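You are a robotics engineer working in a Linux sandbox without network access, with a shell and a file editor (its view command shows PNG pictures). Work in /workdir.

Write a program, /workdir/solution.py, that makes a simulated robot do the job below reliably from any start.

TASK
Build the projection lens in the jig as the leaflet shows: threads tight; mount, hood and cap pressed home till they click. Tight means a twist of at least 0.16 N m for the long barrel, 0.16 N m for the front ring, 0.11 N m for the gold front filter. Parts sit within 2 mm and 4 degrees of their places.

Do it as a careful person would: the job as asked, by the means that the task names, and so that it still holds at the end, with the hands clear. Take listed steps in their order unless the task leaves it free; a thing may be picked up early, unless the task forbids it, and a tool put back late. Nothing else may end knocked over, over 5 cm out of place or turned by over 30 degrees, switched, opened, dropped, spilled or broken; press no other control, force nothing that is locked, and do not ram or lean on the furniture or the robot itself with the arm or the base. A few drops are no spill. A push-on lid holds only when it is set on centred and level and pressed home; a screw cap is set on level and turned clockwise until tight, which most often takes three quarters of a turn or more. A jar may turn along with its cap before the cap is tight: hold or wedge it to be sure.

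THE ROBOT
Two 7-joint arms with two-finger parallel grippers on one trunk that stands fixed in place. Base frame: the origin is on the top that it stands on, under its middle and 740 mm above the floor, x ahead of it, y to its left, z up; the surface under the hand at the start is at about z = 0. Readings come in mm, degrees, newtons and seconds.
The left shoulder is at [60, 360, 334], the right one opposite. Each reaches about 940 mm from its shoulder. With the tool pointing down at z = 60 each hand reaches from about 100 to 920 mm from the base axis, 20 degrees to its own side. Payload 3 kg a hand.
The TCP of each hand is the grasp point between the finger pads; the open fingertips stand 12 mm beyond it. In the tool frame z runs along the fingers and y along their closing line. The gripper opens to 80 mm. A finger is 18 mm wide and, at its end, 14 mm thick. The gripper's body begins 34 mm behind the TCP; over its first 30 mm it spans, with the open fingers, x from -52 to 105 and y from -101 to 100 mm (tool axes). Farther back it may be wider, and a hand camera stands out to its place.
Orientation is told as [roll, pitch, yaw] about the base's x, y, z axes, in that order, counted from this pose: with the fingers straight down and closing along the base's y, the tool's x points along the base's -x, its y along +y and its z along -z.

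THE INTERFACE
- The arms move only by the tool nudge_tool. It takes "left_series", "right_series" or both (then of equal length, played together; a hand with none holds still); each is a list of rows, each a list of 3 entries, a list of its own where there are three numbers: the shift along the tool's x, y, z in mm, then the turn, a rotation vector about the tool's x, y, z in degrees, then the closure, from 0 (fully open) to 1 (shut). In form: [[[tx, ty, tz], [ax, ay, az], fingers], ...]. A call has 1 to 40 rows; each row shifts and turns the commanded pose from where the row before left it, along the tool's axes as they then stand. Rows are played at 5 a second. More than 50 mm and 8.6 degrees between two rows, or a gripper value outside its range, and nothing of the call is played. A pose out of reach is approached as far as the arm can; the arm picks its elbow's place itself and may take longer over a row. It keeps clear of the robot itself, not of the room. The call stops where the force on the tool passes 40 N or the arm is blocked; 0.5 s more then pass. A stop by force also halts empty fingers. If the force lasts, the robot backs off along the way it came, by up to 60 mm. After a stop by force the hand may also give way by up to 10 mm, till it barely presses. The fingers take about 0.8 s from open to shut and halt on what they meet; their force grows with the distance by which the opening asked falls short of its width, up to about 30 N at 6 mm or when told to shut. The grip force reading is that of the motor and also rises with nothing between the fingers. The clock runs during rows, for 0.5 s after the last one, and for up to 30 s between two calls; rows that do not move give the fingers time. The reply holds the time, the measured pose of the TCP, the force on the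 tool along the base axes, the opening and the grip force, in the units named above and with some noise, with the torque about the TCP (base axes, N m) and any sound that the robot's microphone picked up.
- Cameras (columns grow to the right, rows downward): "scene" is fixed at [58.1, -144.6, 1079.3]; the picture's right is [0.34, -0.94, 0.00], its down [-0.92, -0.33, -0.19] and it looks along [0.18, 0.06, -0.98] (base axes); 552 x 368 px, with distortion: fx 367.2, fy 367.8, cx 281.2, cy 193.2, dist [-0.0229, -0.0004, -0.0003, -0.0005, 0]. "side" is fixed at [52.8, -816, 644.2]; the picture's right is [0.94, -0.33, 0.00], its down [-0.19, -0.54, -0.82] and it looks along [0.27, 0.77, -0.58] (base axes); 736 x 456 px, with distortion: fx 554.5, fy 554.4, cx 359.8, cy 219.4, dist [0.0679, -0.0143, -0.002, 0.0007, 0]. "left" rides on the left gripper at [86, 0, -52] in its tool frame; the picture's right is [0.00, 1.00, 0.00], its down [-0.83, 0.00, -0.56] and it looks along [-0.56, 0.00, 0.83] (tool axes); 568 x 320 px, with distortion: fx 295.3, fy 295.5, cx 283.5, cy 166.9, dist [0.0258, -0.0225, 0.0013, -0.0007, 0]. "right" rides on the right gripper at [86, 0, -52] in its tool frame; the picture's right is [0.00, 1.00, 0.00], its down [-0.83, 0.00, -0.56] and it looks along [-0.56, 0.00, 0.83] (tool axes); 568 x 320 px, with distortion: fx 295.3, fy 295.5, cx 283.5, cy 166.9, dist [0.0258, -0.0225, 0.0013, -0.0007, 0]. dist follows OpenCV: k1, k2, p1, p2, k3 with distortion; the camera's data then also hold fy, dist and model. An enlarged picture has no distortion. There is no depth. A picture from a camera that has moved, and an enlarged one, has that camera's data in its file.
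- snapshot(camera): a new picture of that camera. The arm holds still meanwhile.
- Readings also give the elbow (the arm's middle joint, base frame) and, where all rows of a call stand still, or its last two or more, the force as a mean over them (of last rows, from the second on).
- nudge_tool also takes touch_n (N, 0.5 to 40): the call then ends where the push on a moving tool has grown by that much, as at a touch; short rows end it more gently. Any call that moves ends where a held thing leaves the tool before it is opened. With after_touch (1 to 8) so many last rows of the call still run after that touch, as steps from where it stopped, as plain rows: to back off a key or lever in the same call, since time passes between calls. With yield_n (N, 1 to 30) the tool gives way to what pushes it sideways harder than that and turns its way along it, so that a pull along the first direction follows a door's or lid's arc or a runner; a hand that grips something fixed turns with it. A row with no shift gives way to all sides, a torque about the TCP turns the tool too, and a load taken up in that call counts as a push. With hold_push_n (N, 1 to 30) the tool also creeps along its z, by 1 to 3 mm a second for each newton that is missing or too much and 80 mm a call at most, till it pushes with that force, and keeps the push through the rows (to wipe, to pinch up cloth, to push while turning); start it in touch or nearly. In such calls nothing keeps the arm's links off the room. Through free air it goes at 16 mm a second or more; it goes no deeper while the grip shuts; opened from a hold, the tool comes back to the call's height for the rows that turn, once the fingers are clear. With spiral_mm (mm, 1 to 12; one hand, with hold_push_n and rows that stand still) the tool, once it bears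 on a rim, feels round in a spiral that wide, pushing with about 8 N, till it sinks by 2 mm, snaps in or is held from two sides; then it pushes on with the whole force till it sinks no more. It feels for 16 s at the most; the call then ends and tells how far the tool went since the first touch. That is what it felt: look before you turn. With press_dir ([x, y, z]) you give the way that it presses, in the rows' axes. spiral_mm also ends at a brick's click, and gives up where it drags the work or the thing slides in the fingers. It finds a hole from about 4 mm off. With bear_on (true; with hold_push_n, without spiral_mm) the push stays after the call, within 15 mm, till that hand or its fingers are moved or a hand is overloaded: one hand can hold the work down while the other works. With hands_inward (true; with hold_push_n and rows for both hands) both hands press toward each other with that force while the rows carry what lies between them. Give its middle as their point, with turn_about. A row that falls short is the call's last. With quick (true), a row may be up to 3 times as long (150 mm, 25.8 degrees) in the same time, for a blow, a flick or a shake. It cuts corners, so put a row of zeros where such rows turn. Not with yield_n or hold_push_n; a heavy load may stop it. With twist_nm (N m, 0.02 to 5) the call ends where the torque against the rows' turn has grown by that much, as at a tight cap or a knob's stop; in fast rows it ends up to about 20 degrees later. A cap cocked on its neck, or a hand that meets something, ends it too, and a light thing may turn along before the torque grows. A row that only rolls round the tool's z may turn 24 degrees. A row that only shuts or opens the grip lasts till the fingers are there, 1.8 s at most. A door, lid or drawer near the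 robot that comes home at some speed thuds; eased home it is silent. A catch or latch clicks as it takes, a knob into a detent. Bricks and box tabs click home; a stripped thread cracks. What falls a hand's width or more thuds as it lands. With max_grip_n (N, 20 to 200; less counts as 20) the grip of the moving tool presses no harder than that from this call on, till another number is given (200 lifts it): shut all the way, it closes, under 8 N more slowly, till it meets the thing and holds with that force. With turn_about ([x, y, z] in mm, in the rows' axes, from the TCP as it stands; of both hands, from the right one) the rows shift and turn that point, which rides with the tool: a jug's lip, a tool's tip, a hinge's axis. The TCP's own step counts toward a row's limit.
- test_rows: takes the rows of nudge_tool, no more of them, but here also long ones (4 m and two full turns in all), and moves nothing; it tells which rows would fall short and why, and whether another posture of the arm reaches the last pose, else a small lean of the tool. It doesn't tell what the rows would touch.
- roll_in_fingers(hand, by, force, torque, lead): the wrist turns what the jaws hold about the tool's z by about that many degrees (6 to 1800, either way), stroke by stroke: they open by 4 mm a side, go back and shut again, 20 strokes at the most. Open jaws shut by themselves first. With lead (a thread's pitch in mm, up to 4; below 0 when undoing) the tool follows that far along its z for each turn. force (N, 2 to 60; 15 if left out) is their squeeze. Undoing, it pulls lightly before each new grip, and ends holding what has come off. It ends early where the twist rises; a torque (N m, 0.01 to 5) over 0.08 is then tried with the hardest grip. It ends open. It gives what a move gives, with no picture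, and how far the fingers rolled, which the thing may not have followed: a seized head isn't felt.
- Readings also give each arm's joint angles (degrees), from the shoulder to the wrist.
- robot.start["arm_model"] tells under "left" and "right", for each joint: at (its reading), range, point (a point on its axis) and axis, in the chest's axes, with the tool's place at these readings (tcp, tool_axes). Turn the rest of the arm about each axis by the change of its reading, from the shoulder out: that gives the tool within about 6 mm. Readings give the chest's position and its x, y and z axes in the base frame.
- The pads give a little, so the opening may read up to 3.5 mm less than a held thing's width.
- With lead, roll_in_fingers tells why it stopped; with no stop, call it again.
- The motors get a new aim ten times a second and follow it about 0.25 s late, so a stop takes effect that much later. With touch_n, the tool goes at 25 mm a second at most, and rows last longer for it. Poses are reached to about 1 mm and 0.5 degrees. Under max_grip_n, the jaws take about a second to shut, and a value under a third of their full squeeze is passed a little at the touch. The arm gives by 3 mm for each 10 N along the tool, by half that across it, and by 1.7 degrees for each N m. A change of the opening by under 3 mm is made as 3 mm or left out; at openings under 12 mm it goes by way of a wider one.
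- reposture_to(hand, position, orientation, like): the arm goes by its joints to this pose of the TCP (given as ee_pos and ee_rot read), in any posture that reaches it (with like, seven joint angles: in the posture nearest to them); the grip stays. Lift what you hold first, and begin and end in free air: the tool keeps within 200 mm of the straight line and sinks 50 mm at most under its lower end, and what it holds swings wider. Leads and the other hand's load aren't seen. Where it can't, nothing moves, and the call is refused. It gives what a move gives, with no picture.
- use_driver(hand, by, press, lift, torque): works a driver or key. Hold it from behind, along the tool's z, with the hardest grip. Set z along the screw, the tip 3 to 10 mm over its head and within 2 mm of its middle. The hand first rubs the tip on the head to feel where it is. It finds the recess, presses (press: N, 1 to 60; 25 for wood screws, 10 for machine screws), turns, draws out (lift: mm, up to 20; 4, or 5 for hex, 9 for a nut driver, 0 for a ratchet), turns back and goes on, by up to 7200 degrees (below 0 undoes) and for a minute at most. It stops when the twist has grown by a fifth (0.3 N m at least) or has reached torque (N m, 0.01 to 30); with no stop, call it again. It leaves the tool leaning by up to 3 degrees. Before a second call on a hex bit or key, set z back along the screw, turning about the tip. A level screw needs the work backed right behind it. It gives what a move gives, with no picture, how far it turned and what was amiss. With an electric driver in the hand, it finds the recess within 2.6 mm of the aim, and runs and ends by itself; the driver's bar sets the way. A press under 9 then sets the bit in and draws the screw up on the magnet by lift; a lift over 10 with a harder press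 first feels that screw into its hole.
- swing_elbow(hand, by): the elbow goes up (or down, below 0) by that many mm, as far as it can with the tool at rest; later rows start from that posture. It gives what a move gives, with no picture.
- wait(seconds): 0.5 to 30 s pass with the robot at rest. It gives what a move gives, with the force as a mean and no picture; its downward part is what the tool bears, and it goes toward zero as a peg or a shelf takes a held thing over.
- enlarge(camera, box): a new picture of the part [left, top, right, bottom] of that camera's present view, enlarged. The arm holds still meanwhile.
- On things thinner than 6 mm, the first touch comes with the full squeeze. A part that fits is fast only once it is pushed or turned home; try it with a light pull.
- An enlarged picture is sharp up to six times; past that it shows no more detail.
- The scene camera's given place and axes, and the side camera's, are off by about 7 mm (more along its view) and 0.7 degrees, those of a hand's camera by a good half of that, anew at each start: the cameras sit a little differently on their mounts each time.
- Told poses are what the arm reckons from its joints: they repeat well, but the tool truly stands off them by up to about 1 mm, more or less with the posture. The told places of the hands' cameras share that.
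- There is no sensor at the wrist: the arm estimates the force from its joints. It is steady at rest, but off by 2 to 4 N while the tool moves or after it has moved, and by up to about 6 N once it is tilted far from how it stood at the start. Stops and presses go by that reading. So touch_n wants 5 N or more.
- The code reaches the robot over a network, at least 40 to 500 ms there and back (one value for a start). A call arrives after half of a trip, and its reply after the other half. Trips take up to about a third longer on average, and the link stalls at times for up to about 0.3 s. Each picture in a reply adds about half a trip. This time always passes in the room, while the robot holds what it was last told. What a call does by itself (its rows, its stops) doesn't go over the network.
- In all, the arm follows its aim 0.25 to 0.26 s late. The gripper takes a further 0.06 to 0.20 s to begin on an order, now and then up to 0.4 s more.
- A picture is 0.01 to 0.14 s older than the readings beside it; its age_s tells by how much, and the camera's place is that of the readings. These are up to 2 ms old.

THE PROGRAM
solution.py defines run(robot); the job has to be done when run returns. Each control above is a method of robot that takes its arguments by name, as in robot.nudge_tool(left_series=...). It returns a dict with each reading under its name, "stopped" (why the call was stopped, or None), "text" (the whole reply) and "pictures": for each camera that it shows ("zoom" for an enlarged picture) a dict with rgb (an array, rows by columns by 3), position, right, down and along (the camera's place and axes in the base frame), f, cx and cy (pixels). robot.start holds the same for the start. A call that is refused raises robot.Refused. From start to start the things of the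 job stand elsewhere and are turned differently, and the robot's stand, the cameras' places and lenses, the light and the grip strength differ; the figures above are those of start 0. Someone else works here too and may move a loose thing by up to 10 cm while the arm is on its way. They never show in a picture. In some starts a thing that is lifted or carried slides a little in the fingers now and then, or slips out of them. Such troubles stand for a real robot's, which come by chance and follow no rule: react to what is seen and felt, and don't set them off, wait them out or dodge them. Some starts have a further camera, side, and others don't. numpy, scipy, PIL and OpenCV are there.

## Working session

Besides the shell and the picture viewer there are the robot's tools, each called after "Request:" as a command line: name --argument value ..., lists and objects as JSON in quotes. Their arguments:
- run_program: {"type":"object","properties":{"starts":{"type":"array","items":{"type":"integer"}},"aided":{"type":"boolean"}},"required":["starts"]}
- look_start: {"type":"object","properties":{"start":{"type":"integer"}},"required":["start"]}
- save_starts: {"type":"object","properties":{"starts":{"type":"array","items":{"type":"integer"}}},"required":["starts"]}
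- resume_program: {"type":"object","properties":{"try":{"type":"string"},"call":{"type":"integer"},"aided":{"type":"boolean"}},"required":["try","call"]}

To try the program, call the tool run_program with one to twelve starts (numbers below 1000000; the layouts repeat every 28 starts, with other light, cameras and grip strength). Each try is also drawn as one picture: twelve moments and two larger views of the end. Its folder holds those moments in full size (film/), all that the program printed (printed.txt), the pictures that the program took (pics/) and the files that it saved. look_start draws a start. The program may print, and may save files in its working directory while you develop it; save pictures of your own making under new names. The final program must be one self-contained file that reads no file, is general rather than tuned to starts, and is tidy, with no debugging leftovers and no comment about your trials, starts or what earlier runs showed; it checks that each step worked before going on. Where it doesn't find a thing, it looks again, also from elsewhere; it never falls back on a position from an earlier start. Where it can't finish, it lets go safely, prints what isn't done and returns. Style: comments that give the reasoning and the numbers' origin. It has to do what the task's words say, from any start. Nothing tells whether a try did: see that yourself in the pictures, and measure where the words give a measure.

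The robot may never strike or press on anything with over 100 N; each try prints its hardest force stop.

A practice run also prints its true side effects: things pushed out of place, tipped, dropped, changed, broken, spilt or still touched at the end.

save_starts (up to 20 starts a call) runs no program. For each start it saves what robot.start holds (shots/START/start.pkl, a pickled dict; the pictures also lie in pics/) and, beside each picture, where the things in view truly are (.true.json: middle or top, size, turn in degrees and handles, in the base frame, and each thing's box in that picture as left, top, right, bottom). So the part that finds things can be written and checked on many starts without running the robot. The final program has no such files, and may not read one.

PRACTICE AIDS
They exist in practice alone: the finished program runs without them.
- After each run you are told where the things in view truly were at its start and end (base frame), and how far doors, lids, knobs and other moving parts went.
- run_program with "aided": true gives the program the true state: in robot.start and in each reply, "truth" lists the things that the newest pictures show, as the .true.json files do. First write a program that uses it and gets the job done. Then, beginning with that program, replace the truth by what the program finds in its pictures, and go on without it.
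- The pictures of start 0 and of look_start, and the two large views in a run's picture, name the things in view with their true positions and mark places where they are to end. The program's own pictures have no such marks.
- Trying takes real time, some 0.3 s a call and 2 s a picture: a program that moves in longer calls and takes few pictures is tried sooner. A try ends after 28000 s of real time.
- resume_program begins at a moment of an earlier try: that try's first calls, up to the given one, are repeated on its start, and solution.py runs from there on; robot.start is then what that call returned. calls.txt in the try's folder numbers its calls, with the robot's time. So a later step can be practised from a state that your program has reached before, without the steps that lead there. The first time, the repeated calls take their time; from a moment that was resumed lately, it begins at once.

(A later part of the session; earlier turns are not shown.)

```bash
cd /workdir/dev; cat p0_head.py p1_parts.py p2_motion.py
```

```text
"""Builds the projection lens in its jig, in the order that the leaflet shows.

The hand cameras find the parts, the jig and the leaflet, and each camera is calibrated on the jig. Every part
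is looked at again just before it is gripped, lowered by touch, and measured once it is in place. Clicks are
counted by ear and threads are tightened by torque. Units are mm, degrees, N and N m, in the base frame.
"""

import dataclasses
import functools
import itertools
import math
import re

import cv2
import numpy as np
from scipy import ndimage
from scipy.optimize import least_squares
from scipy.spatial.transform import Rotation

# --------------------------------------------------------------------------- the things of the job

# Sizes and colours are measured in calibrated close-ups. A colour is told against the blue mat beside it, so
# that light and colour cast drop out: log brightness, log red over green, log blue over green.
BLACK, SILVER, WHITE = (-0.60, 0.30, -0.20), (0.48, 0.30, -0.21), (0.58, 0.32, -0.25)
GOLD, RED, ORANGE = (0.0, 0.53, -1.02), (-0.18, 1.19, -0.27), (0.0, 0.86, -0.91)
GREEN, BLUE = (-0.18, -0.42, -0.75), (-0.09, -0.11, 0.36)
PURPLE_GLASS, BLUE_GLASS = (-0.05, 0.45, 0.26), (-0.08, 0.11, 0.16)
TEAL_GLASS, GREY_GLASS = (-0.05, -0.09, -0.16), (-0.27, 0.23, 0.01)
SHADE, DEEP_SHADE = (-0.35, 0.05, -0.02), (-0.95, 0.06, -0.03)      # the mat, seen through a ring


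@dataclasses.dataclass(frozen=True)
class Part:
    """Heights count from the part's foot as it stands on the table, which is also how it goes into the lens."""
    name: str
    joint: str          # how it is put on: stack, slide, screw or click
    radius: float
    height: float
    grip: float         # height of the TCP; the fingertips then stay clear of whatever the part sits on
    width: float        # what the jaws read on it
    seat: float         # height of its foot in the finished lens
    travel: float       # how far above that it first comes to rest: on its thread or on its catch
    rims: tuple         # radius and height of the circles that show as edges from above
    paint: tuple        # radius, height and colour of circles on its faces


def cell(name, seat, colour, glass):
    return Part(name, "stack", 20, 16.5, 17.5, 39.2, seat, 0, ((19.9, 15.9), (16.7, 15.7), (13.8, 11.6)),
                ((18.4, 16.4, colour), (8, 12, glass)))


def spacer(seat):
    return Part("spacer ring", "stack", 20, 14.5, 17.5, 39.2, seat, 0, ((19.9, 13.9), (16.7, 13.8), (13.7, 9.6)),
                ((18.4, 14.4, SILVER), (3, 9, SHADE)))


MOUNT = Part("square mount", "click", 20, 20, 19, 39.2, 10, 1.3, ((19.3, 19.4), (16.7, 19.4), (12.7, 15.1)),
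             ((18.2, 19.8, SILVER), (7, 15, GREY_GLASS), (24.5, 5, SILVER)))
BARREL = Part("long barrel", "screw", 27, 95, 80, 46.6, 17.5, 3, ((23.2, 93.9), (16.7, 95)), ((20.5, 95, BLACK),))
FILTER = Part("gold front filter", "screw", 26, 14, 17.5, 50.9, 116, 1.7, ((25.6, 13.2), (20.9, 12.9)),
              ((23.3, 13.5, GOLD), (15, 13, PURPLE_GLASS)))
HOOD = Part("lens hood", "click", 29.5, 28, 22, 58.5, 120, 1.5, ((29.1, 27.6), (26.2, 27.2)),
            ((27.8, 28, BLACK), (8, 0, DEEP_SHADE)))
CAP = Part("white cap", "click", 29, 15, 18, 57.2, 142, 1.3, ((28.6, 14.3), (23, 15)), ((26, 14.8, WHITE), (15, 14.5, WHITE)))

# The leaflet's steps 2 to 17. Each cell and spacer has a spigot that sinks 4.5 mm into the one below.
STEPS = (
    MOUNT,
    cell("gold cell", 25.5, GOLD, PURPLE_GLASS),
    spacer(37.5),
    cell("red cell", 47.5, RED, BLUE_GLASS),
    Part("aperture stop", "stack", 20, 14.5, 17.5, 39.2, 59.5, 0, ((19.9, 13.8), (16.8, 13.5), (6.9, 8.6)),
         ((18.4, 14.4, BLACK), (11, 9, BLACK))),
    cell("green cell", 69.5, GREEN, PURPLE_GLASS),
    spacer(81.5),
    cell("blue cell", 91.5, BLUE, TEAL_GLASS),
    BARREL,
    Part("aperture ring", "slide", 27.5, 16, 15, 53.2, 27, 0, ((26.8, 15.6), (23.7, 15)), ((25.3, 15.8, SILVER), (8, 0, SHADE))),
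    Part("orange trim ring", "slide", 27.5, 11, 14, 53.2, 43, 0, ((26.9, 10.5), (23.7, 10)), ((25.2, 11, ORANGE), (8, 0, SHADE))),
    Part("focus ring", "slide", 28, 44, 38, 55.3, 54, 0, ((27.4, 43.6), (23.7, 43)), ((25.7, 43.5, BLACK), (8, 10, DEEP_SHADE))),
    Part("front ring", "screw", 27.5, 21, 18, 53.8, 99, 3, ((26.7, 20.1), (23.2, 19.7), (17.6, 15.6)),
         ((25.3, 21, BLACK), (20, 16.3, BLACK))),
    FILTER,
    HOOD,
    CAP,
)

# The barrel on its side rests on the flange and on the far end of the tube, so its axis dips toward that end.
LYING_BARREL = dataclasses.replace(BARREL, height=54, grip=25, rims=(), paint=())
TUBE_RADIUS, FLANGE_LENGTH, BAND_LENGTH, BARREL_DIP = 23.7, 9.5, 12.0, 2.0
MOUNT_HALF, MOUNT_PLATE = 27.0, 5.0
PITCH = 1.0                     # of all three threads

JIG_PLATE = np.array([54.0, 64.0])                  # half sizes
FRAME_TOP = 15.1
FRAME_OUTER, FRAME_INNER = 35.3, 27.3               # half sizes of the pale frame round the pocket
TOWER_RADIUS = 31.0
LEAFLET_WIDTH, LEAFLET_TOP, LEAFLET_SLOPE = 420.0, 275.0, math.radians(61)



class Trouble(Exception):
    """The job cannot go on."""


class Mishap(Trouble):
    """A part is not where or how it should be; a new look at the table and a new try may mend that."""


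# --------------------------------------------------------------------------- poses

# A pose is (x, y, z, yaw, lean). The lean is a turn about the fingers' closing line; a positive
# one raises the camera, and at 34 degrees the camera looks straight down.
FINGERS_DOWN = np.diag([-1.0, 1.0, -1.0])
CAMERA_AT = np.array([86.4, 0.0, -52.5])                                    # in the tool's frame, as the robot tells it
CAMERA_AXES = Rotation.from_euler("zy", (90, -34.2), degrees=True).as_matrix()  # the picture's right, its down and the view
TIP = 12.0                      # the fingertips stand this far beyond the TCP
TOUCH = 5.0                     # the least force that stands out from the reading's own error, though not always
BUMP = 10.0                     # a force that this error does not reach


def unit(degrees):
    return np.array([math.cos(math.radians(degrees)), math.sin(math.radians(degrees))])


def bearing(v):
    return math.degrees(math.atan2(v[1], v[0]))


def wrap(degrees, period=360.0):
    return (degrees + period / 2) % period - period / 2


def about_z(degrees):
    """The matrix of a turn about z, or one for each of many turns."""
    c, s = np.cos(np.radians(degrees)), np.sin(np.radians(degrees))
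    return np.stack([c, -s, 0 * c, s, c, 0 * c, 0 * c, 0 * c, 0 * c + 1], -1).reshape(np.shape(degrees) + (3, 3))


def tool_axes(pose):
    angles = np.asarray(pose)[..., [4, 3]]
    return Rotation.from_euler("yz", angles, degrees=True).as_matrix() @ FINGERS_DOWN


def shifted(pose, by):
    out = np.array(pose, float)
    out[:len(by)] += by
    return out


def backed(pose, mm):
    """The pose drawn back along the fingers."""
    return shifted(pose, -mm * tool_axes(pose)[:, 2])


def raised(pose, z):
    return np.r_[pose[:2], z, pose[3:]]


def cramped(pose):
    """Whether the hand is so near the trunk and the shoulders that it may not be free to rise or to swing."""
    return bool(math.hypot(pose[0] - 60, max(0, abs(pose[1]) - 360)) < 240)


def between(a, b, mm, degrees):
    """Poses from a (left out) to b, at most so far apart."""
    n = max(1, math.ceil(np.linalg.norm(b[:3] - a[:3]) / mm), math.ceil(np.linalg.norm(b[3:] - a[3:]) / degrees))
    return [a + (b - a) * (i + 1) / n for i in range(n)]


def densified(poses, mm, degrees):
    return [p for a, b in zip(poses, poses[1:]) for p in between(a, b, mm, degrees)]


# --------------------------------------------------------------------------- the room

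def box_points(xs, ys, zs, step):
    """Points on the faces of a box."""
    axes = [np.linspace(lo, hi, max(2, math.ceil(abs(hi - lo) / step) + 1)) for lo, hi in (xs, ys, zs)]
    grid = np.stack(np.meshgrid(*axes, indexing="ij"), -1).reshape(-1, 3)
    return grid[((grid == [xs[0], ys[0], zs[0]]) | (grid == [xs[1], ys[1], zs[1]])).any(1)]


# The palm and the camera fill the span that the robot's description gives for the gripper's body.
PALM = np.vstack([box_points((-45, 45), (-101, 101), (-34, -44), 18), box_points((-52, 52), (-101, 101), (-45, -105), 30),
                  box_points((45, 106), (-24, 24), (-34, -80), 22)])


def finger_points(opening):
    """A finger is 18 mm wide and 14 mm thick at its end; it thickens toward the palm."""
    one = np.vstack([box_points((-9, 9), (0, 14), (TIP, -10), 9), box_points((-11, 11), (0, 26), (-16, -34), 13)])
    one[:, 1] += opening / 2
    return np.vstack([one, one * [1, -1, 1]])


def solid_distance(across, up):
    """Distance to a solid, given the distances outside its outline and above its top."""
    return np.hypot(np.maximum(across, 0), np.maximum(up, 0)) + np.minimum(np.maximum(across, up), 0)


class Room:
    """What the arms must keep clear of. The robot itself only keeps clear of its own body."""

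    def __init__(self):
        self.table = None           # two corners; a wall rises behind its far edge
        self.leaflet = None         # x, y, z and yaw of the middle of its foot
        self.jig = None             # x, y, z and yaw
        self.tower = 0.0            # top of what stands in the jig
        self.things = []

    def distance(self, points, without=()):
        """Distance from each point to the nearest thing that stands on the table."""
        xy, z = points[..., :2], points[..., 2]
        d = self.table[1, 0] - xy[..., 0]
        local = (xy - self.leaflet[:2]) @ about_z(self.leaflet[3])[:2, :2]
        face = np.maximum(z * math.cos(LEAFLET_SLOPE) - local[..., 0] * math.sin(LEAFLET_SLOPE), z - LEAFLET_TOP)
        d = np.minimum(d, solid_distance(abs(local[..., 1]) - LEAFLET_WIDTH / 2 - 5, face))
        if "jig" not in without:
            local = abs((xy - self.jig[:2]) @ about_z(self.jig[3])[:2, :2]) - JIG_PLATE
            d = np.minimum(d, solid_distance(local.max(-1), z - FRAME_TOP))
            d = np.minimum(d, solid_distance(np.linalg.norm(xy - self.jig[:2], axis=-1) - TOWER_RADIUS, z - self.tower))
        for thing in self.things:
            if thing not in without:
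                d = np.minimum(d, solid_distance(thing.outside(xy), z - thing.top))
        return d

    def clearance(self, arm, poses, opening, load=None, without=()):
        """Least room around the hand, the wrist and the load (points in the tool's frame) over these poses."""
        poses = np.atleast_2d(poses)
        axes = tool_axes(poses)
        local = np.vstack([PALM, finger_points(opening)] + ([] if load is None else [load]))
        points = poses[:, None, :3] + local @ axes.transpose(0, 2, 1)
        room = self.distance(points, without).min()
        # The wrist, as balls: its last joint lies 207 mm behind the TCP and 88 mm toward the shoulder.
        along = axes[:, :, 2]
        inward = np.r_[arm.base, 334.0] - poses[:, :3]
        inward -= along * (inward * along).sum(1, keepdims=True)
        inward /= np.linalg.norm(inward, axis=1, keepdims=True)
        side = np.cross(along, inward)
        balls = np.stack([poses[:, :3] - back * along + off * inward + out * side for back, off, out in
                          ((135, 0, 0), (207, 0, 0), (207, 88, 0), (207, 88, 60), (207, 88, -60))], 1)
        room = min(room, self.distance(balls, without).min() - 58, balls[..., 2].min() - 58)
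        # Low grasps bring the palm within a few mm of the table on purpose; only contact counts there.
        return -1.0 if points[:, :len(PALM), 2].min() < 1.0 else room


# --------------------------------------------------------------------------- one arm

class Listener:
    """Passes calls on to the robot and counts the sounds in its replies: a catch snaps as it takes and pops as it springs."""

    def __init__(self, robot):
        self.robot, self.start = robot, robot.start
        self.snaps = self.pops = 0

    def __getattr__(self, name):
        def call(**arguments):
            reply = getattr(self.robot, name)(**arguments)
            self.snaps += str(reply.get("heard")).count("snap")
            self.pops += str(reply.get("heard")).count("pop")
            return reply
        return call


class Arm:
    """Keeps track of the commanded pose and turns poses into rows."""

    def __init__(self, robot, name):
        self.robot, self.name = robot, name
        self.side = 1 if name == "left" else -1
        self.base = np.array(robot.start["arm_model"][name]["point"][0][:2]) + robot.start["chest position"][:2]
        self.opening = 80.0
        self.lens = np.zeros(6)     # how the camera truly sits on its mount; see Picture
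        self.jig = None             # the jig's pose as this arm reckons it; the two differ by about 1 mm
        self.aim, self.aim_axes = np.zeros(5), FINGERS_DOWN
        self.trail = []             # the poses by which it came in from open space
        self.note(robot.start, lost=True)

    def note(self, reply, lost=False):
        """Take in a reply. After a stop or a push the commanded pose is only known to be near the measured one."""
        self.reply = reply
        self.at = np.array(reply[self.name + "_ee_pos"], float)
        self.axes = Rotation.from_euler("xyz", reply[self.name + "_ee_rot"], degrees=True).as_matrix() @ FINGERS_DOWN
        self.force = np.array(reply[self.name + "_ft_force"], float)
        self.width = reply[self.name + "_grip_width"]
        if lost:
            # The last joint tells how far the yaw is wound.
            self.aim[3] = bearing(self.at[:2] - self.base) + self.side * reply[self.name + "_joint angles"][6]
            self.follow(1.0)
            self.readings = 0
        return reply

    def follow(self, share):
        """Move the belief about the commanded pose by that share toward the measured pose."""
        turn = Rotation.from_matrix(self.axes @ self.aim_axes.T).as_rotvec()
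        self.aim_axes = axes = Rotation.from_rotvec(share * turn).as_matrix() @ self.aim_axes
        yaw = self.aim[3] + wrap(bearing(axes[:, 1]) - 90 - self.aim[3])
        lean = math.degrees(math.atan2(axes[2, 0], -axes[2, 2]))
        self.aim = np.r_[self.aim[:3] + share * (self.at - self.aim[:3]), yaw, lean]

    def rows(self, poses):
        at, axes, rows = self.aim[:3], self.aim_axes, []
        for pose in poses:
            new = tool_axes(pose)
            turn = Rotation.from_matrix(axes.T @ new).as_rotvec(degrees=True)
            rows.append([(axes.T @ (pose[:3] - at)).tolist(), turn.tolist(), 1 - self.opening / 80])
            at, axes = pose[:3], new
        return rows

    def play(self, poses, **options):
        """One row for each pose. Tells whether all were played to their end."""
        for i in range(0, len(poses), 40):
            part = poses[i:i + 40]
            reply = self.robot.nudge_tool(**{self.name + "_series": self.rows(part)}, **options)
            self.aim, self.aim_axes = np.array(part[-1], float), tool_axes(part[-1])
            cut = bool(reply["stopped"]) or "out of reach" in reply["text"]
            self.note(reply, lost=cut)
            if cut:
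                return False
        return True

    def line(self, *poses, step=30.0):
        """Straight moves through free air, step mm a row. Rows are relative and a push leaves the commanded pose
        up to 10 mm beyond the measured one, so each such move also serves to find out where the command stands."""
        poses = densified([self.aim, *poses], step, 7.0)
        done = self.play(poses + poses[-1:])        # one more row lets the arm settle
        if not done:
            poses = poses[:np.argmin([np.linalg.norm(pose - self.aim) for pose in poses])]
        for pose in poses:
            self.trail = self.trail * cramped(pose) + [pose]
        if done:
            self.readings = 1 if np.linalg.norm(self.at - self.aim[:3]) > 1.5 else self.readings + 1
            self.follow(1 / min(self.readings, 3))
        return done

    def feel(self, pose, step, force):
        """Go toward the pose, step mm a row; tells whether something was touched on the way."""
        return not self.play(between(self.aim, pose, step, 3.0), touch_n=force)

    def grip(self, opening):
        self.opening = float(np.clip(opening, 0, 80))
        self.play([self.aim] * 2)

    def roll(self, degrees, force, torque):
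        """Turn what lies between the fingers clockwise down a thread. Tells how far, and whether it met that torque."""
        reply = self.note(self.robot.roll_in_fingers(hand=self.name, by=degrees, force=force, torque=torque, lead=PITCH), lost=True)
        self.opening = self.width
        return reply.get("fingers rolled", 0), "twist" in (reply["stopped"] or "")

    def falls_short(self, poses):
        """Which of these poses the hand would miss on its way through them, for a joint's end or the robot's body."""
        text = self.robot.test_rows(**{self.name + "_series": self.rows(poses)})["text"]
        if "every row is in reach" in text:
            return []
        listed = re.search(r"fall short: row (\d+(?:, \d+)*)", text)
        return [int(row) - 1 for row in listed[1].split(",")] if listed else [0]

    def yaw_near(self, xy, yaw):
        """The same yaw, wound to the middle of the last joint's range, and how far off that middle it is.
        The joint runs 164 degrees either way from a yaw 45 degrees inward of the arm's own bearing."""
        middle = bearing(np.asarray(xy) - self.base) - 45 * self.side
        return middle + wrap(yaw - middle), abs(wrap(yaw - middle))

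    def swing(self, a, b):
        """Poses from a to b on an arc around the arm's base, which a straight line might cut."""
        def polar(p):
            return np.r_[np.linalg.norm(p[:2] - self.base), bearing(p[:2] - self.base), p[2:]]
        n = max(1, math.ceil(np.linalg.norm(b[:2] - a[:2]) / 120), math.ceil(abs(b[3] - a[3]) / 90))
        steps = [polar(a) + (polar(b) - polar(a)) * (i + 1) / n for i in range(n)]
        return [np.r_[self.base + s[0] * unit(s[1]), s[2:]] for s in steps]

    def ways(self, goal):
        """Ways to the goal, the plainest first. The last ones begin by backing out the way that the hand came."""
        yield from self.ways_between(self.aim, goal)
        back = [pose for pose in self.trail[-2::-1] if pose[2] > min(self.aim[2], 80)]
        if back:
            yield from (back + way for way in self.ways_between(back[-1], goal))

    def ways_between(self, a, b):
        """Higher and higher ways, turning on the way, before or after it."""
        def roomy(p, z):
            # The elbow folds up fully when the hand is within about 300 mm of the base.
            out = p[:2] - self.base
            return np.r_[self.base + out * max(1, 340 / np.linalg.norm(out)), z, p[3:]]
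        # The lowest of these heights is above every loose part, even one that has been moved.
        for z_a, z_b in dict.fromkeys((max(a[2], z), max(b[2], z)) for z in (85, 110, 160, 220, 290, 360)):
            up, over = roomy(a, z_a), roomy(b, z_b)
            yield [up] + self.swing(up, over) + [b]
            if abs(a[3] - b[3]) + abs(a[4] - b[4]) > 20:
                hub = (up + over) / 2
                hub[0] = max(hub[0], 340)
                before, after = np.r_[hub[:3], a[3:]], np.r_[hub[:3], b[3:]]
                yield [up] + self.swing(up, before) + self.swing(before, after) + self.swing(after, over) + [b]
```

```bash
cd /workdir/dev; cat p3_vision.py p4_survey.py
```

```text
# --------------------------------------------------------------------------- pictures

# The hand camera by its data sheet. This only serves for aiming; each picture brings its own figures.
CAMERA_SIZE, CAMERA_CENTRE, CAMERA_F = np.array([568.0, 320.0]), np.array([283.5, 166.9]), 295.3


class Picture:
    """An enlarged picture (these have no distortion) and the camera that took it. The camera's place is worked
    out from the tool's pose: the place told with a picture differs from that by about 1 mm, too much for these fits."""

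    def __init__(self, data, at, axes, lens, screens=()):
        self.rgb = data["rgb"].astype(np.float32)
        self.size = np.array(self.rgb.shape[1::-1])
        self.f, self.centre = data["f"], np.array([data["cx"], data["cy"]])
        self.told_place, self.told_axes = at + axes @ CAMERA_AT, axes @ CAMERA_AXES
        self.slopes = {}
        self.correct(lens)
        self.clear = np.ones(self.rgb.shape[:2], np.uint8)      # where nothing screens the view
        for screen in screens:
            cv2.fillConvexPoly(self.clear, cv2.convexHull(self.pixel(screen).astype(np.int32)), 0)

    def correct(self, lens):
        """lens: the camera's shift (mm) and turn (degrees) from its told place, in its own axes."""
        self.place = self.told_place + self.told_axes @ lens[:3]
        self.axes = self.told_axes @ Rotation.from_rotvec(lens[3:], degrees=True).as_matrix()

    def pixel(self, points):
        q = (np.asarray(points, float) - self.place) @ self.axes
        return self.centre + self.f * q[..., :2] / np.maximum(q[..., 2:], 1.0)

    def on_plane(self, pixels, z):
        flat = (np.asarray(pixels, float) - self.centre) / self.f
        ray = np.concatenate([flat, np.ones(flat.shape[:-1] + (1,))], -1) @ self.axes.T
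        return self.place + ray * (z - self.place[2]) / np.minimum(ray[..., 2:], -1e-3)

    def scale(self, point):
        """Pixels per mm at that point."""
        return self.f / max(1.0, (np.asarray(point) - self.place) @ self.axes[:, 2])

    def shows(self, pixels):
        """Which of these pixels lie in the picture and are not screened."""
        inside = np.clip(pixels, 2, self.size - 3)
        return (inside == pixels).all(-1) & (self.clear[inside[..., 1].astype(int), inside[..., 0].astype(int)] > 0)

    def sample(self, pixels, image=None):
        image = self.rgb if image is None else image
        flat = pixels.reshape(-1, 2).astype(np.float32)
        rows = np.resize(flat, (math.ceil(len(flat) / 1024), 1024, 2))
        values = cv2.remap(image, rows, None, cv2.INTER_LINEAR, borderMode=cv2.BORDER_REPLICATE)
        return values.reshape(-1, *image.shape[2:])[:len(flat)].reshape(pixels.shape[:-1] + image.shape[2:])

    def tone(self):
        """Colours on a log scale, on which shade and colour cast only add a constant."""
        return np.log(cv2.GaussianBlur(self.rgb, (0, 0), 0.8) + 12)

    def mat(self):
        """Which pixels have about the hue of the blue mat. It is the commonest bluish hue in any view of the table."""
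        hue = self.tone[..., [0, 2]] - self.tone[..., [1]]
        bluish = hue[..., 1] - hue[..., 0] > 0.22
        return np.linalg.norm(hue - np.median(hue[bluish], 0), axis=-1) < 0.12 if bluish.any() else bluish

    def foreign(self):
        """How unlike the mat around it each pixel is, in hue or brightness. Above 1 it is not the mat."""
        weight = cv2.GaussianBlur(self.mat.astype(np.float32), (0, 0), 14)
        off = self.tone - cv2.GaussianBlur(self.tone * self.mat[..., None], (0, 0), 14) / (weight[..., None] + 1e-6)
        bright = off.mean(-1)
        unlike = np.hypot(np.linalg.norm(off - bright[..., None], axis=-1) / 0.11, bright / 0.55)
        return np.where(weight > 0.03, np.minimum(unlike, 3), 3).astype(np.float32)

    def mat_tone(self):
        return np.median(self.tone[self.mat], 0) if self.mat.any() else np.zeros(3)

    def colour(self, points):
        """The colour at these points, in the terms of the table of parts; NaN where they are not seen."""
        pixels = self.pixel(points)
        tone = self.sample(pixels, self.tone) - self.mat_tone
        colour = np.concatenate([tone.mean(-1, keepdims=True), tone[..., [0, 2]] - tone[..., [1]]], -1)
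        return np.where(self.shows(pixels)[..., None], colour, np.nan)

    def slope(self, points, tangents, blur):
        """Change of each colour across the edges through these points; zero outside the picture. It is taken
        on a log scale, so that shade and colour cast matter little, and times the blur, so that a step reads
        alike at any blur."""
        if blur not in self.slopes:
            smooth = cv2.GaussianBlur(np.log(self.rgb + 25), (0, 0), blur)
            self.slopes[blur] = [cv2.Sobel(smooth, cv2.CV_32F, *order) * (blur / 8) for order in ((1, 0), (0, 1))]
        pixels = self.pixel(points)
        along = self.pixel(points + 0.1 * tangents) - pixels
        along /= np.linalg.norm(along, axis=-1, keepdims=True) + 1e-9
        across, down = (self.sample(pixels, image) for image in self.slopes[blur])
        return (across * along[..., 1:] - down * along[..., :1]) * self.shows(pixels)[..., None]

    def edge(self, points, tangents, blur):
        """From 0 toward 1: how clearly an edge runs there. It levels off, so that no glint outweighs a faint rim."""
        strength = np.linalg.norm(self.slope(points, tangents, blur), axis=-1)
        return strength / (strength + 0.04)


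def photo(arm, around=None, half=None, screens=()):
    """A picture from the hand's camera: its whole view, or enlarged to show half mm round a point.
    screens: the points of solids that may stand in the way, besides the fingers."""
    middle, reach = CAMERA_SIZE / 2, CAMERA_SIZE / 2
    if around is not None:
        seen = ((around - arm.at) @ arm.axes - CAMERA_AT) @ CAMERA_AXES
        reach = reach * np.clip(half * CAMERA_F / seen[2] / reach[1], 1 / 6, 1)        # no more detail past six times
        middle = np.clip(CAMERA_CENTRE + CAMERA_F * seen[:2] / seen[2], reach, CAMERA_SIZE - reach)
    reply = arm.robot.enlarge(camera=arm.name, box=[int(edge) for edge in (*(middle - reach), *(middle + reach))])
    fingers = (arm.at + finger_points(arm.width) @ arm.axes.T).reshape(2, -1, 3)
    return Picture(reply["pictures"]["zoom"], arm.at, arm.axes, arm.lens, [*fingers, *screens])


def climb(score, start, steps, spans=1, rounds=8):
    """The best parameters near start, on a lattice of these steps that reaches so many of them either way.
    score takes many sets of parameters at once."""
    spans = np.broadcast_to(spans, len(start)).astype(int) * (np.array(steps) != 0)
    moves = np.stack(np.meshgrid(*(np.arange(-span, span + 1) for span in spans)), -1).reshape(-1, len(start))
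    moves = moves[np.argsort(np.linalg.norm(moves, axis=1))] * steps
    for _ in range(rounds):
        scores = score(start + moves)
        start = start + moves[scores.argmax()]
        if scores.argmax() == 0:
            break
    return start, scores.max()


def circle(radius, z, count):
    """Points and tangents of a circle around the z axis."""
    angle = np.arange(count) * 2 * math.pi / count
    out = np.stack([np.cos(angle), np.sin(angle), 0 * angle], 1)
    return radius * out + [0, 0, z], np.cross([0, 0, 1.0], out)


def square(half, z, count):
    """Points and tangents on the four sides of a square, short of its corners, and their outward normals."""
    out = np.repeat([[1.0, 0, 0], [0, 1, 0], [-1, 0, 0], [0, -1, 0]], count, 0)
    tangents = np.cross([0, 0, 1.0], out)
    return half * (out + np.tile(np.linspace(-0.8, 0.8, count), 4)[:, None] * tangents) + [0, 0, z], tangents, out


# --------------------------------------------------------------------------- fitting shapes to a picture

def carried(points, poses):
    """Points of a shape at each of many poses (x, y, z, yaw)."""
    return points @ about_z(poses[:, 3]).transpose(0, 2, 1) + poses[:, None, :3]


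def edge_score(picture, points, tangents, blur):
    def score(poses):
        return picture.edge(carried(points, poses), carried(tangents, poses * [0, 0, 0, 1]), blur).mean(1)
    return score


def unlikeness(colours, wanted):
    """0 for the wanted colour, 1 for another or none. Brightness counts less, since metal and shade vary it."""
    off = np.linalg.norm((colours - wanted) / [1.3, 0.45, 0.45], axis=-1)
    return np.minimum(np.nan_to_num(off, nan=1.0), 1.0)


def outline(part, eye):
    """The edges that a camera sees on a part; eye is the camera's place in the part's own axes."""
    if part is LYING_BARREL:
        half, axis = BARREL.height / 2, np.array([0, 0, part.grip])
        facing = math.atan2(eye[2] - axis[2], eye[1])
        grazing = math.acos(min(1.0, TUBE_RADIUS / math.hypot(eye[1], eye[2] - axis[2])))
        along, arc = np.linspace(FLANGE_LENGTH - half, half, 24), facing + np.linspace(-1.1, 1.1, 16)
        pieces = [(along, TUBE_RADIUS, np.full(24, facing + side * grazing), True) for side in (-1, 1)]
        pieces += [(np.full(16, at), radius, arc, False) for at, radius in
                   ((-half, BARREL.radius), (half - BAND_LENGTH, TUBE_RADIUS), (half, TUBE_RADIUS))]
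        dip = Rotation.from_euler("y", BARREL_DIP, degrees=True).as_matrix()
        points = np.vstack([np.c_[at, r * np.cos(angle), r * np.sin(angle)] for at, r, angle, _ in pieces])
        tangents = np.vstack([np.tile([1.0, 0, 0], (len(at), 1)) if straight else np.c_[0 * at, -np.sin(angle), np.cos(angle)]
                              for at, _, angle, straight in pieces])
        return points @ dip.T + axis, tangents @ dip.T
    shapes = [circle(radius, z, 48) for radius, z in part.rims]
    if part is MOUNT:
        shapes.append(square(MOUNT_HALF, MOUNT_PLATE, 24)[:2])
    elif 25 < part.height < 50:     # the near side of its foot tells a tall part from a lower, wider one
        points, tangents = circle(part.radius, 0.7, 144)
        near = points[:, :2] @ eye[:2] > part.radius * max(part.radius, 0.5 * np.linalg.norm(eye[:2]))
        shapes.append((points[near], tangents[near]))
    return tuple(map(np.vstack, zip(*shapes)))


def patches(part):
    """Points on a part's faces, and their colours."""
    if part is LYING_BARREL:
        def strip(alongs):
            return np.array([(u, v, part.grip + math.sqrt(TUBE_RADIUS ** 2 - v * v)) for u in alongs for v in (-14, -7, 0, 7, 14)])
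        return [(strip((-42, -30, -18)), BLACK), (strip((0, 15, 29)), BLACK), (strip((39, 44)), SILVER)]
    return [(circle(radius, z, 24)[0], colour) for radius, z, colour in part.paint]


def fit(picture, part, near, reach, turn=180.0):
    """The pose (x, y, z, yaw) of a part, at most reach mm and turn degrees from near, and how clear its edges are."""
    pose = np.array(near, float)
    turns = part is LYING_BARREL or part is MOUNT
    if part is LYING_BARREL and turn > 10:
        # Edges alone cannot tell its ends apart; the black tube and the silver band can.
        def painted(poses):
            return -sum(unlikeness(picture.colour(carried(points, poses)), colour).mean(1) for points, colour in patches(part))
        pose = climb(painted, pose, (5, 5, 0, 10), (reach // 5, reach // 5, 0, turn // 10), rounds=1)[0]
        reach = turn = 6
    points, tangents = outline(part, (picture.place - pose[:3]) @ about_z(pose[3]))
    blur = round(min(4.0, max(1.0, 0.8 * picture.scale(pose[:3]))))
    rough = edge_score(picture, points[::2], tangents[::2], blur)
    pose = climb(rough, pose, (1.3, 1.3, 0, 0), math.ceil(reach / 1.3), rounds=1)[0]
    if turns:
        pose = climb(rough, pose, (1, 1, 0, 2), (1, 1, 0, math.ceil(min(turn, 45) / 2)), rounds=2)[0]
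    for blur, step in ((max(1.0, blur / 2), 0.45), (1.0, 0.15), (1.0, 0.06)):
        pose, score = climb(edge_score(picture, points, tangents, blur), pose, np.array([1, 1, 0, 2 * turns]) * step)
    return pose, score


def misfit(picture, part, pose, score):
    """How badly a fitted part agrees with the picture, by its edges and its colours. A true one has well under 1."""
    colours = [unlikeness(picture.colour(carried(points, pose[None])[0]), colour) for points, colour in patches(part)]
    return (1 - score) + 1.5 * np.mean([np.median(off) for off in colours])


def shows_near_side(picture, part, place):
    """Whether a ring that sits on the barrel there shows its colour. The barrel hides all but its near side."""
    points, colour = patches(part)[0]
    points = points + place
    nearest = np.argsort(np.linalg.norm(points - picture.place, axis=1))[:len(points) // 3]
    return np.median(unlikeness(picture.colour(points[nearest]), colour)) < 1.01


def fit_jig(picture, near, reach):
    """The jig's pose in this one picture, at most reach mm from near, from the rims of the pale frame round its pocket."""
    outer, inner = square(FRAME_OUTER, FRAME_TOP, 20), square(FRAME_INNER, FRAME_TOP, 20)
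    points, tangents, walls = (np.vstack([a, sign * b]) for a, b, sign in zip(outer, inner, (1, -1, -1)))
    points[:, 2] = FRAME_TOP
    # A wall that the camera sees may be lit or in shade. Only the rims that hide their walls are sure edges.
    sure = (((picture.place - near[:3]) @ about_z(near[3]) - points) * walls).sum(1) < 0

    def paler_inside(blur):
        def score(poses):
            step = picture.slope(carried(points[sure], poses), carried(tangents[sure], poses * [0, 0, 0, 1]), blur)[..., 0]
            return (step / (abs(step) + 0.04)).mean(1)
        return score

    pose = near
    if reach > 2:
        pose = climb(paler_inside(4), pose, (1.5, 1.5, 4, 3), (reach / 1.5, reach / 1.5, 3, 1), rounds=1)[0]
        pose = climb(paler_inside(4), pose, (1.2, 1.2, 1.8, 1.2))[0]
    for blur, step in ((2, 0.4), (1.2, 0.15), (1.2, 0.05)):
        pose, score = climb(paler_inside(blur), pose, np.array([1, 1, 1.5, 1]) * step)
    return pose, score


def calibrate(pictures, near):
    """How the camera sits on the hand (see Picture) and where the jig stands as this arm reckons, from views of
    the jig from several sides: only the true mounting makes them all agree. Also the remaining error, in mm."""
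    def errors(guess, views):
        lens, jig, scale = guess[:6], guess[6:10], guess[10]
        found = [0.02 * lens[:3], 0.2 * lens[3:], [30 * scale, 0.6 * jig[2]]]      # all are known to be small
        for picture, place, side in views:
            picture.correct(lens)
            off = (jig[:3] + [0, 0, FRAME_TOP] - picture.place) @ picture.axes - place * (1 + scale)
            ray = place / np.linalg.norm(place)
            found += [off - 0.6 * ray * (off @ ray), [0.7 * wrap(bearing(picture.axes @ side) - jig[3])]]  # depth is vaguer
        return np.concatenate(found)

    guess = np.r_[np.zeros(6), near, 0]
    for reach in (15, 2):           # the second round starts from the first one's result, which glints cannot lead astray
        for picture in pictures:
            picture.correct(guess[:6])
        fits = [(picture, *fit_jig(picture, guess[6:10], reach)) for picture in pictures]
        clear = max(0.4, 0.8 * max(score for _, _, score in fits))
        views = [(picture, (pose[:3] + [0, 0, FRAME_TOP] - picture.place) @ picture.axes, np.r_[unit(pose[3]), 0] @ picture.axes)
                 for picture, pose, score in fits if score > clear]
        if len(views) < 4:
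            return np.zeros(6), near, math.inf
        best = least_squares(errors, guess, loss="soft_l1", f_scale=0.3, args=(views,))
        guess = best.x
    return guess[:6], guess[6:10], math.sqrt(np.mean(best.fun ** 2))


# --------------------------------------------------------------------------- the table seen from above

STEP = 2.0                      # mm for each cell of the plan
PLAN = np.stack(np.meshgrid(np.arange(-100, 860, STEP), np.arange(-760, 761, STEP), indexing="ij"), -1)


def plan_of(picture, z):
    """Which cells of the plan, at that height, the picture shows, and which of them are not mat."""
    pixels = picture.pixel(np.dstack([PLAN, np.full(PLAN.shape[:2], z)]))
    seen = picture.shows(pixels)
    return seen, seen & (picture.sample(pixels, picture.foreign) > 1)


def on_plan(plan, xy):
    cells = np.clip(np.rint((xy - PLAN[0, 0]) / STEP).astype(int), 0, np.array(plan.shape) - 1)
    return plan[cells[..., 0], cells[..., 1]]


def blobs(picture):
    """Middle and half width of each patch that stands out from the mat and is seen whole."""
    seen, solid = plan_of(picture, 10.0)
    solid = cv2.morphologyEx(solid.astype(np.uint8), cv2.MORPH_CLOSE, np.ones((3, 3))) > 0
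    holes = ndimage.label(~solid)[0]
    solid |= np.bincount(holes.ravel())[holes] * STEP ** 2 < 3000       # the mat shows through the rings
    depth = cv2.GaussianBlur(ndimage.distance_transform_edt(solid | ~seen) * STEP, (0, 0), 1.5)
    in_view = ndimage.distance_transform_edt(seen) * STEP
    peaks = (depth == ndimage.maximum_filter(depth, 15)) & (depth > 8) & (depth < 70) & (in_view > depth + 6)
    found = []
    for half, xy in sorted(zip(depth[peaks], PLAN[peaks]), key=lambda peak: -peak[0]):
        # Much of the ground round a loose thing is mat; that rules out the leaflet and the robot's own body.
        around = on_plan(seen & ~solid, xy + circle(1.45 * half + 10, 0, 48)[0][:, :2])
        if around.mean() > 0.45 and all(np.linalg.norm(xy - other) > max(42, 1.3 * size) for other, size in found):
            found.append((xy, half))
    return found


def furniture(overviews):
    """The table's corners, the leaflet's foot (x, y, z, yaw) and the rough pose of the jig, or None for the jig."""
    seen, solid = np.sum([plan_of(picture, 0.0) for picture in overviews], 0)
    share = np.where(seen > 0, solid / np.maximum(seen, 1), 0.5)
    pieces = ndimage.label(ndimage.binary_opening(share < 0.4, iterations=3))[0]
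    table = np.percentile(PLAN[pieces == np.bincount(pieces.ravel())[1:].argmax() + 1], (0.3, 99.7), axis=0)

    def contrast(inside, outside):
        return lambda poses: (on_plan(share, carried(inside, poses)[..., :2]).mean(1)
                              - on_plan(share, carried(outside, poses)[..., :2]).mean(1))

    # The leaflet leans back, so only the strip at its foot lies where the plan shows it.
    foot = np.linspace(-1, 1, 41)[:, None] * [0, LEAFLET_WIDTH / 2 - 6, 0]
    ends = np.array([[x, side * (LEAFLET_WIDTH / 2 + y), 0] for x in (6, 14) for y in (8, 16, 30, 45) for side in (-1, 1)])
    edge = contrast(foot + [7, 0, 0], np.vstack([foot - [7, 0, 0], ends]))
    leaflet = climb(edge, np.array([table[1, 0] - 200, 0, 0, 0]), (8, 12, 0, 2.5), (18, 30, 0, 5), rounds=1)[0]
    leaflet = climb(edge, leaflet, (2, 2, 0, 0.5), 3)[0]

    large = [xy for picture in overviews for xy, half in blobs(picture) if 0.8 < half / JIG_PLATE[0] < 1.2]
    if not large:
        return table, leaflet, None
    rim = square(1, 0, 14)[0]
    plate = contrast(rim * np.r_[JIG_PLATE - 5, 0], rim * np.r_[JIG_PLATE + 5, 0])
    return table, leaflet, climb(plate, np.r_[np.median(large, 0), 0, 0], (3, 3, 0, 3), (5, 5, 0, 30), rounds=1)[0]


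class Thing:
    """A loose part on the table, or, with no part, a patch that fits none and is only kept clear of."""

    def __init__(self, part, pose):
        self.part, self.pose = part, pose
        self.top = part.height if part else LYING_BARREL.height

    def hull(self):
        """Points all round it."""
        if self.part is LYING_BARREL:
            points = box_points(np.array([-0.5, 0.5]) * BARREL.height, (-BARREL.radius, BARREL.radius), (0, self.top), 18)
        else:
            points = np.vstack([circle(self.part.radius, z, 16)[0] for z in np.linspace(0, self.top, 2 + int(self.top // 20))])
            if self.part is MOUNT:
                points = np.vstack([points, box_points((-MOUNT_HALF, MOUNT_HALF), (-MOUNT_HALF, MOUNT_HALF), (0, MOUNT_PLATE), 18)])
        return carried(points, self.pose[None])[0]

    def outside(self, xy):
        """How far these places lie outside its outline."""
        local = abs((xy - self.pose[:2]) @ about_z(self.pose[3])[:2, :2])
        if self.part is LYING_BARREL:
            return (local - [BARREL.height / 2, BARREL.radius]).max(-1)
        if self.part is MOUNT:
            return local.max(-1) - MOUNT_HALF
        return np.linalg.norm(local, axis=-1) - (self.part.radius if self.part else TOWER_RADIUS)


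def likeliest(picture, parts, part, pose):
    """Which of these parts it is that stands at that pose, where it has been fitted as part."""
    if part is LYING_BARREL:
        return part
    alike = [other for other in parts if abs(other.radius - part.radius) < 4 and other is not BARREL]
    return min(alike + [part], key=lambda other: misfit(picture, other, *fit(picture, other, pose, 10, 8)) - 0.1 * (other is part))


def identify(sightings, parts, doubted=None):
    """The things on the table. sightings: a close-up, the middle and the half width of each patch.
    doubted: a thing that is not to be taken for the same part again."""
    shapes = {part.name: part for part in parts}.values()
    guesses = []
    for picture, xy, half in sightings:
        for part in itertools.chain(shapes, [LYING_BARREL] * (BARREL in parts)):
            if -9 < half - part.radius < 14:
                # A patch's middle is that of the outline, which lies at half the part's height.
                middle = picture.on_plane(picture.pixel([*xy, 10.0]), part.height / 2)
                pose, score = fit(picture, part, np.r_[middle[:2], 0, 0], 45 if part is LYING_BARREL else 14)
                if not (doubted and doubted.part.name == part.name and doubted.outside(pose[:2]) < 0):
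                    guesses.append((misfit(picture, part, pose, score), Thing(part, pose)))
    things, wanted = [], [part.name for part in parts]
    for cost, thing in sorted(guesses, key=lambda guess: guess[0]):
        if cost < 1 and thing.part.name in wanted and all(other.outside(thing.pose[:2]) > 10 for other in things):
            things.append(thing)
            wanted.remove(thing.part.name)
    for _, xy, _ in sightings:
        if all(thing.outside(xy) > 0.6 * thing.top for thing in things):
            things.append(Thing(None, np.r_[xy, 0, 0]))
    return things
```

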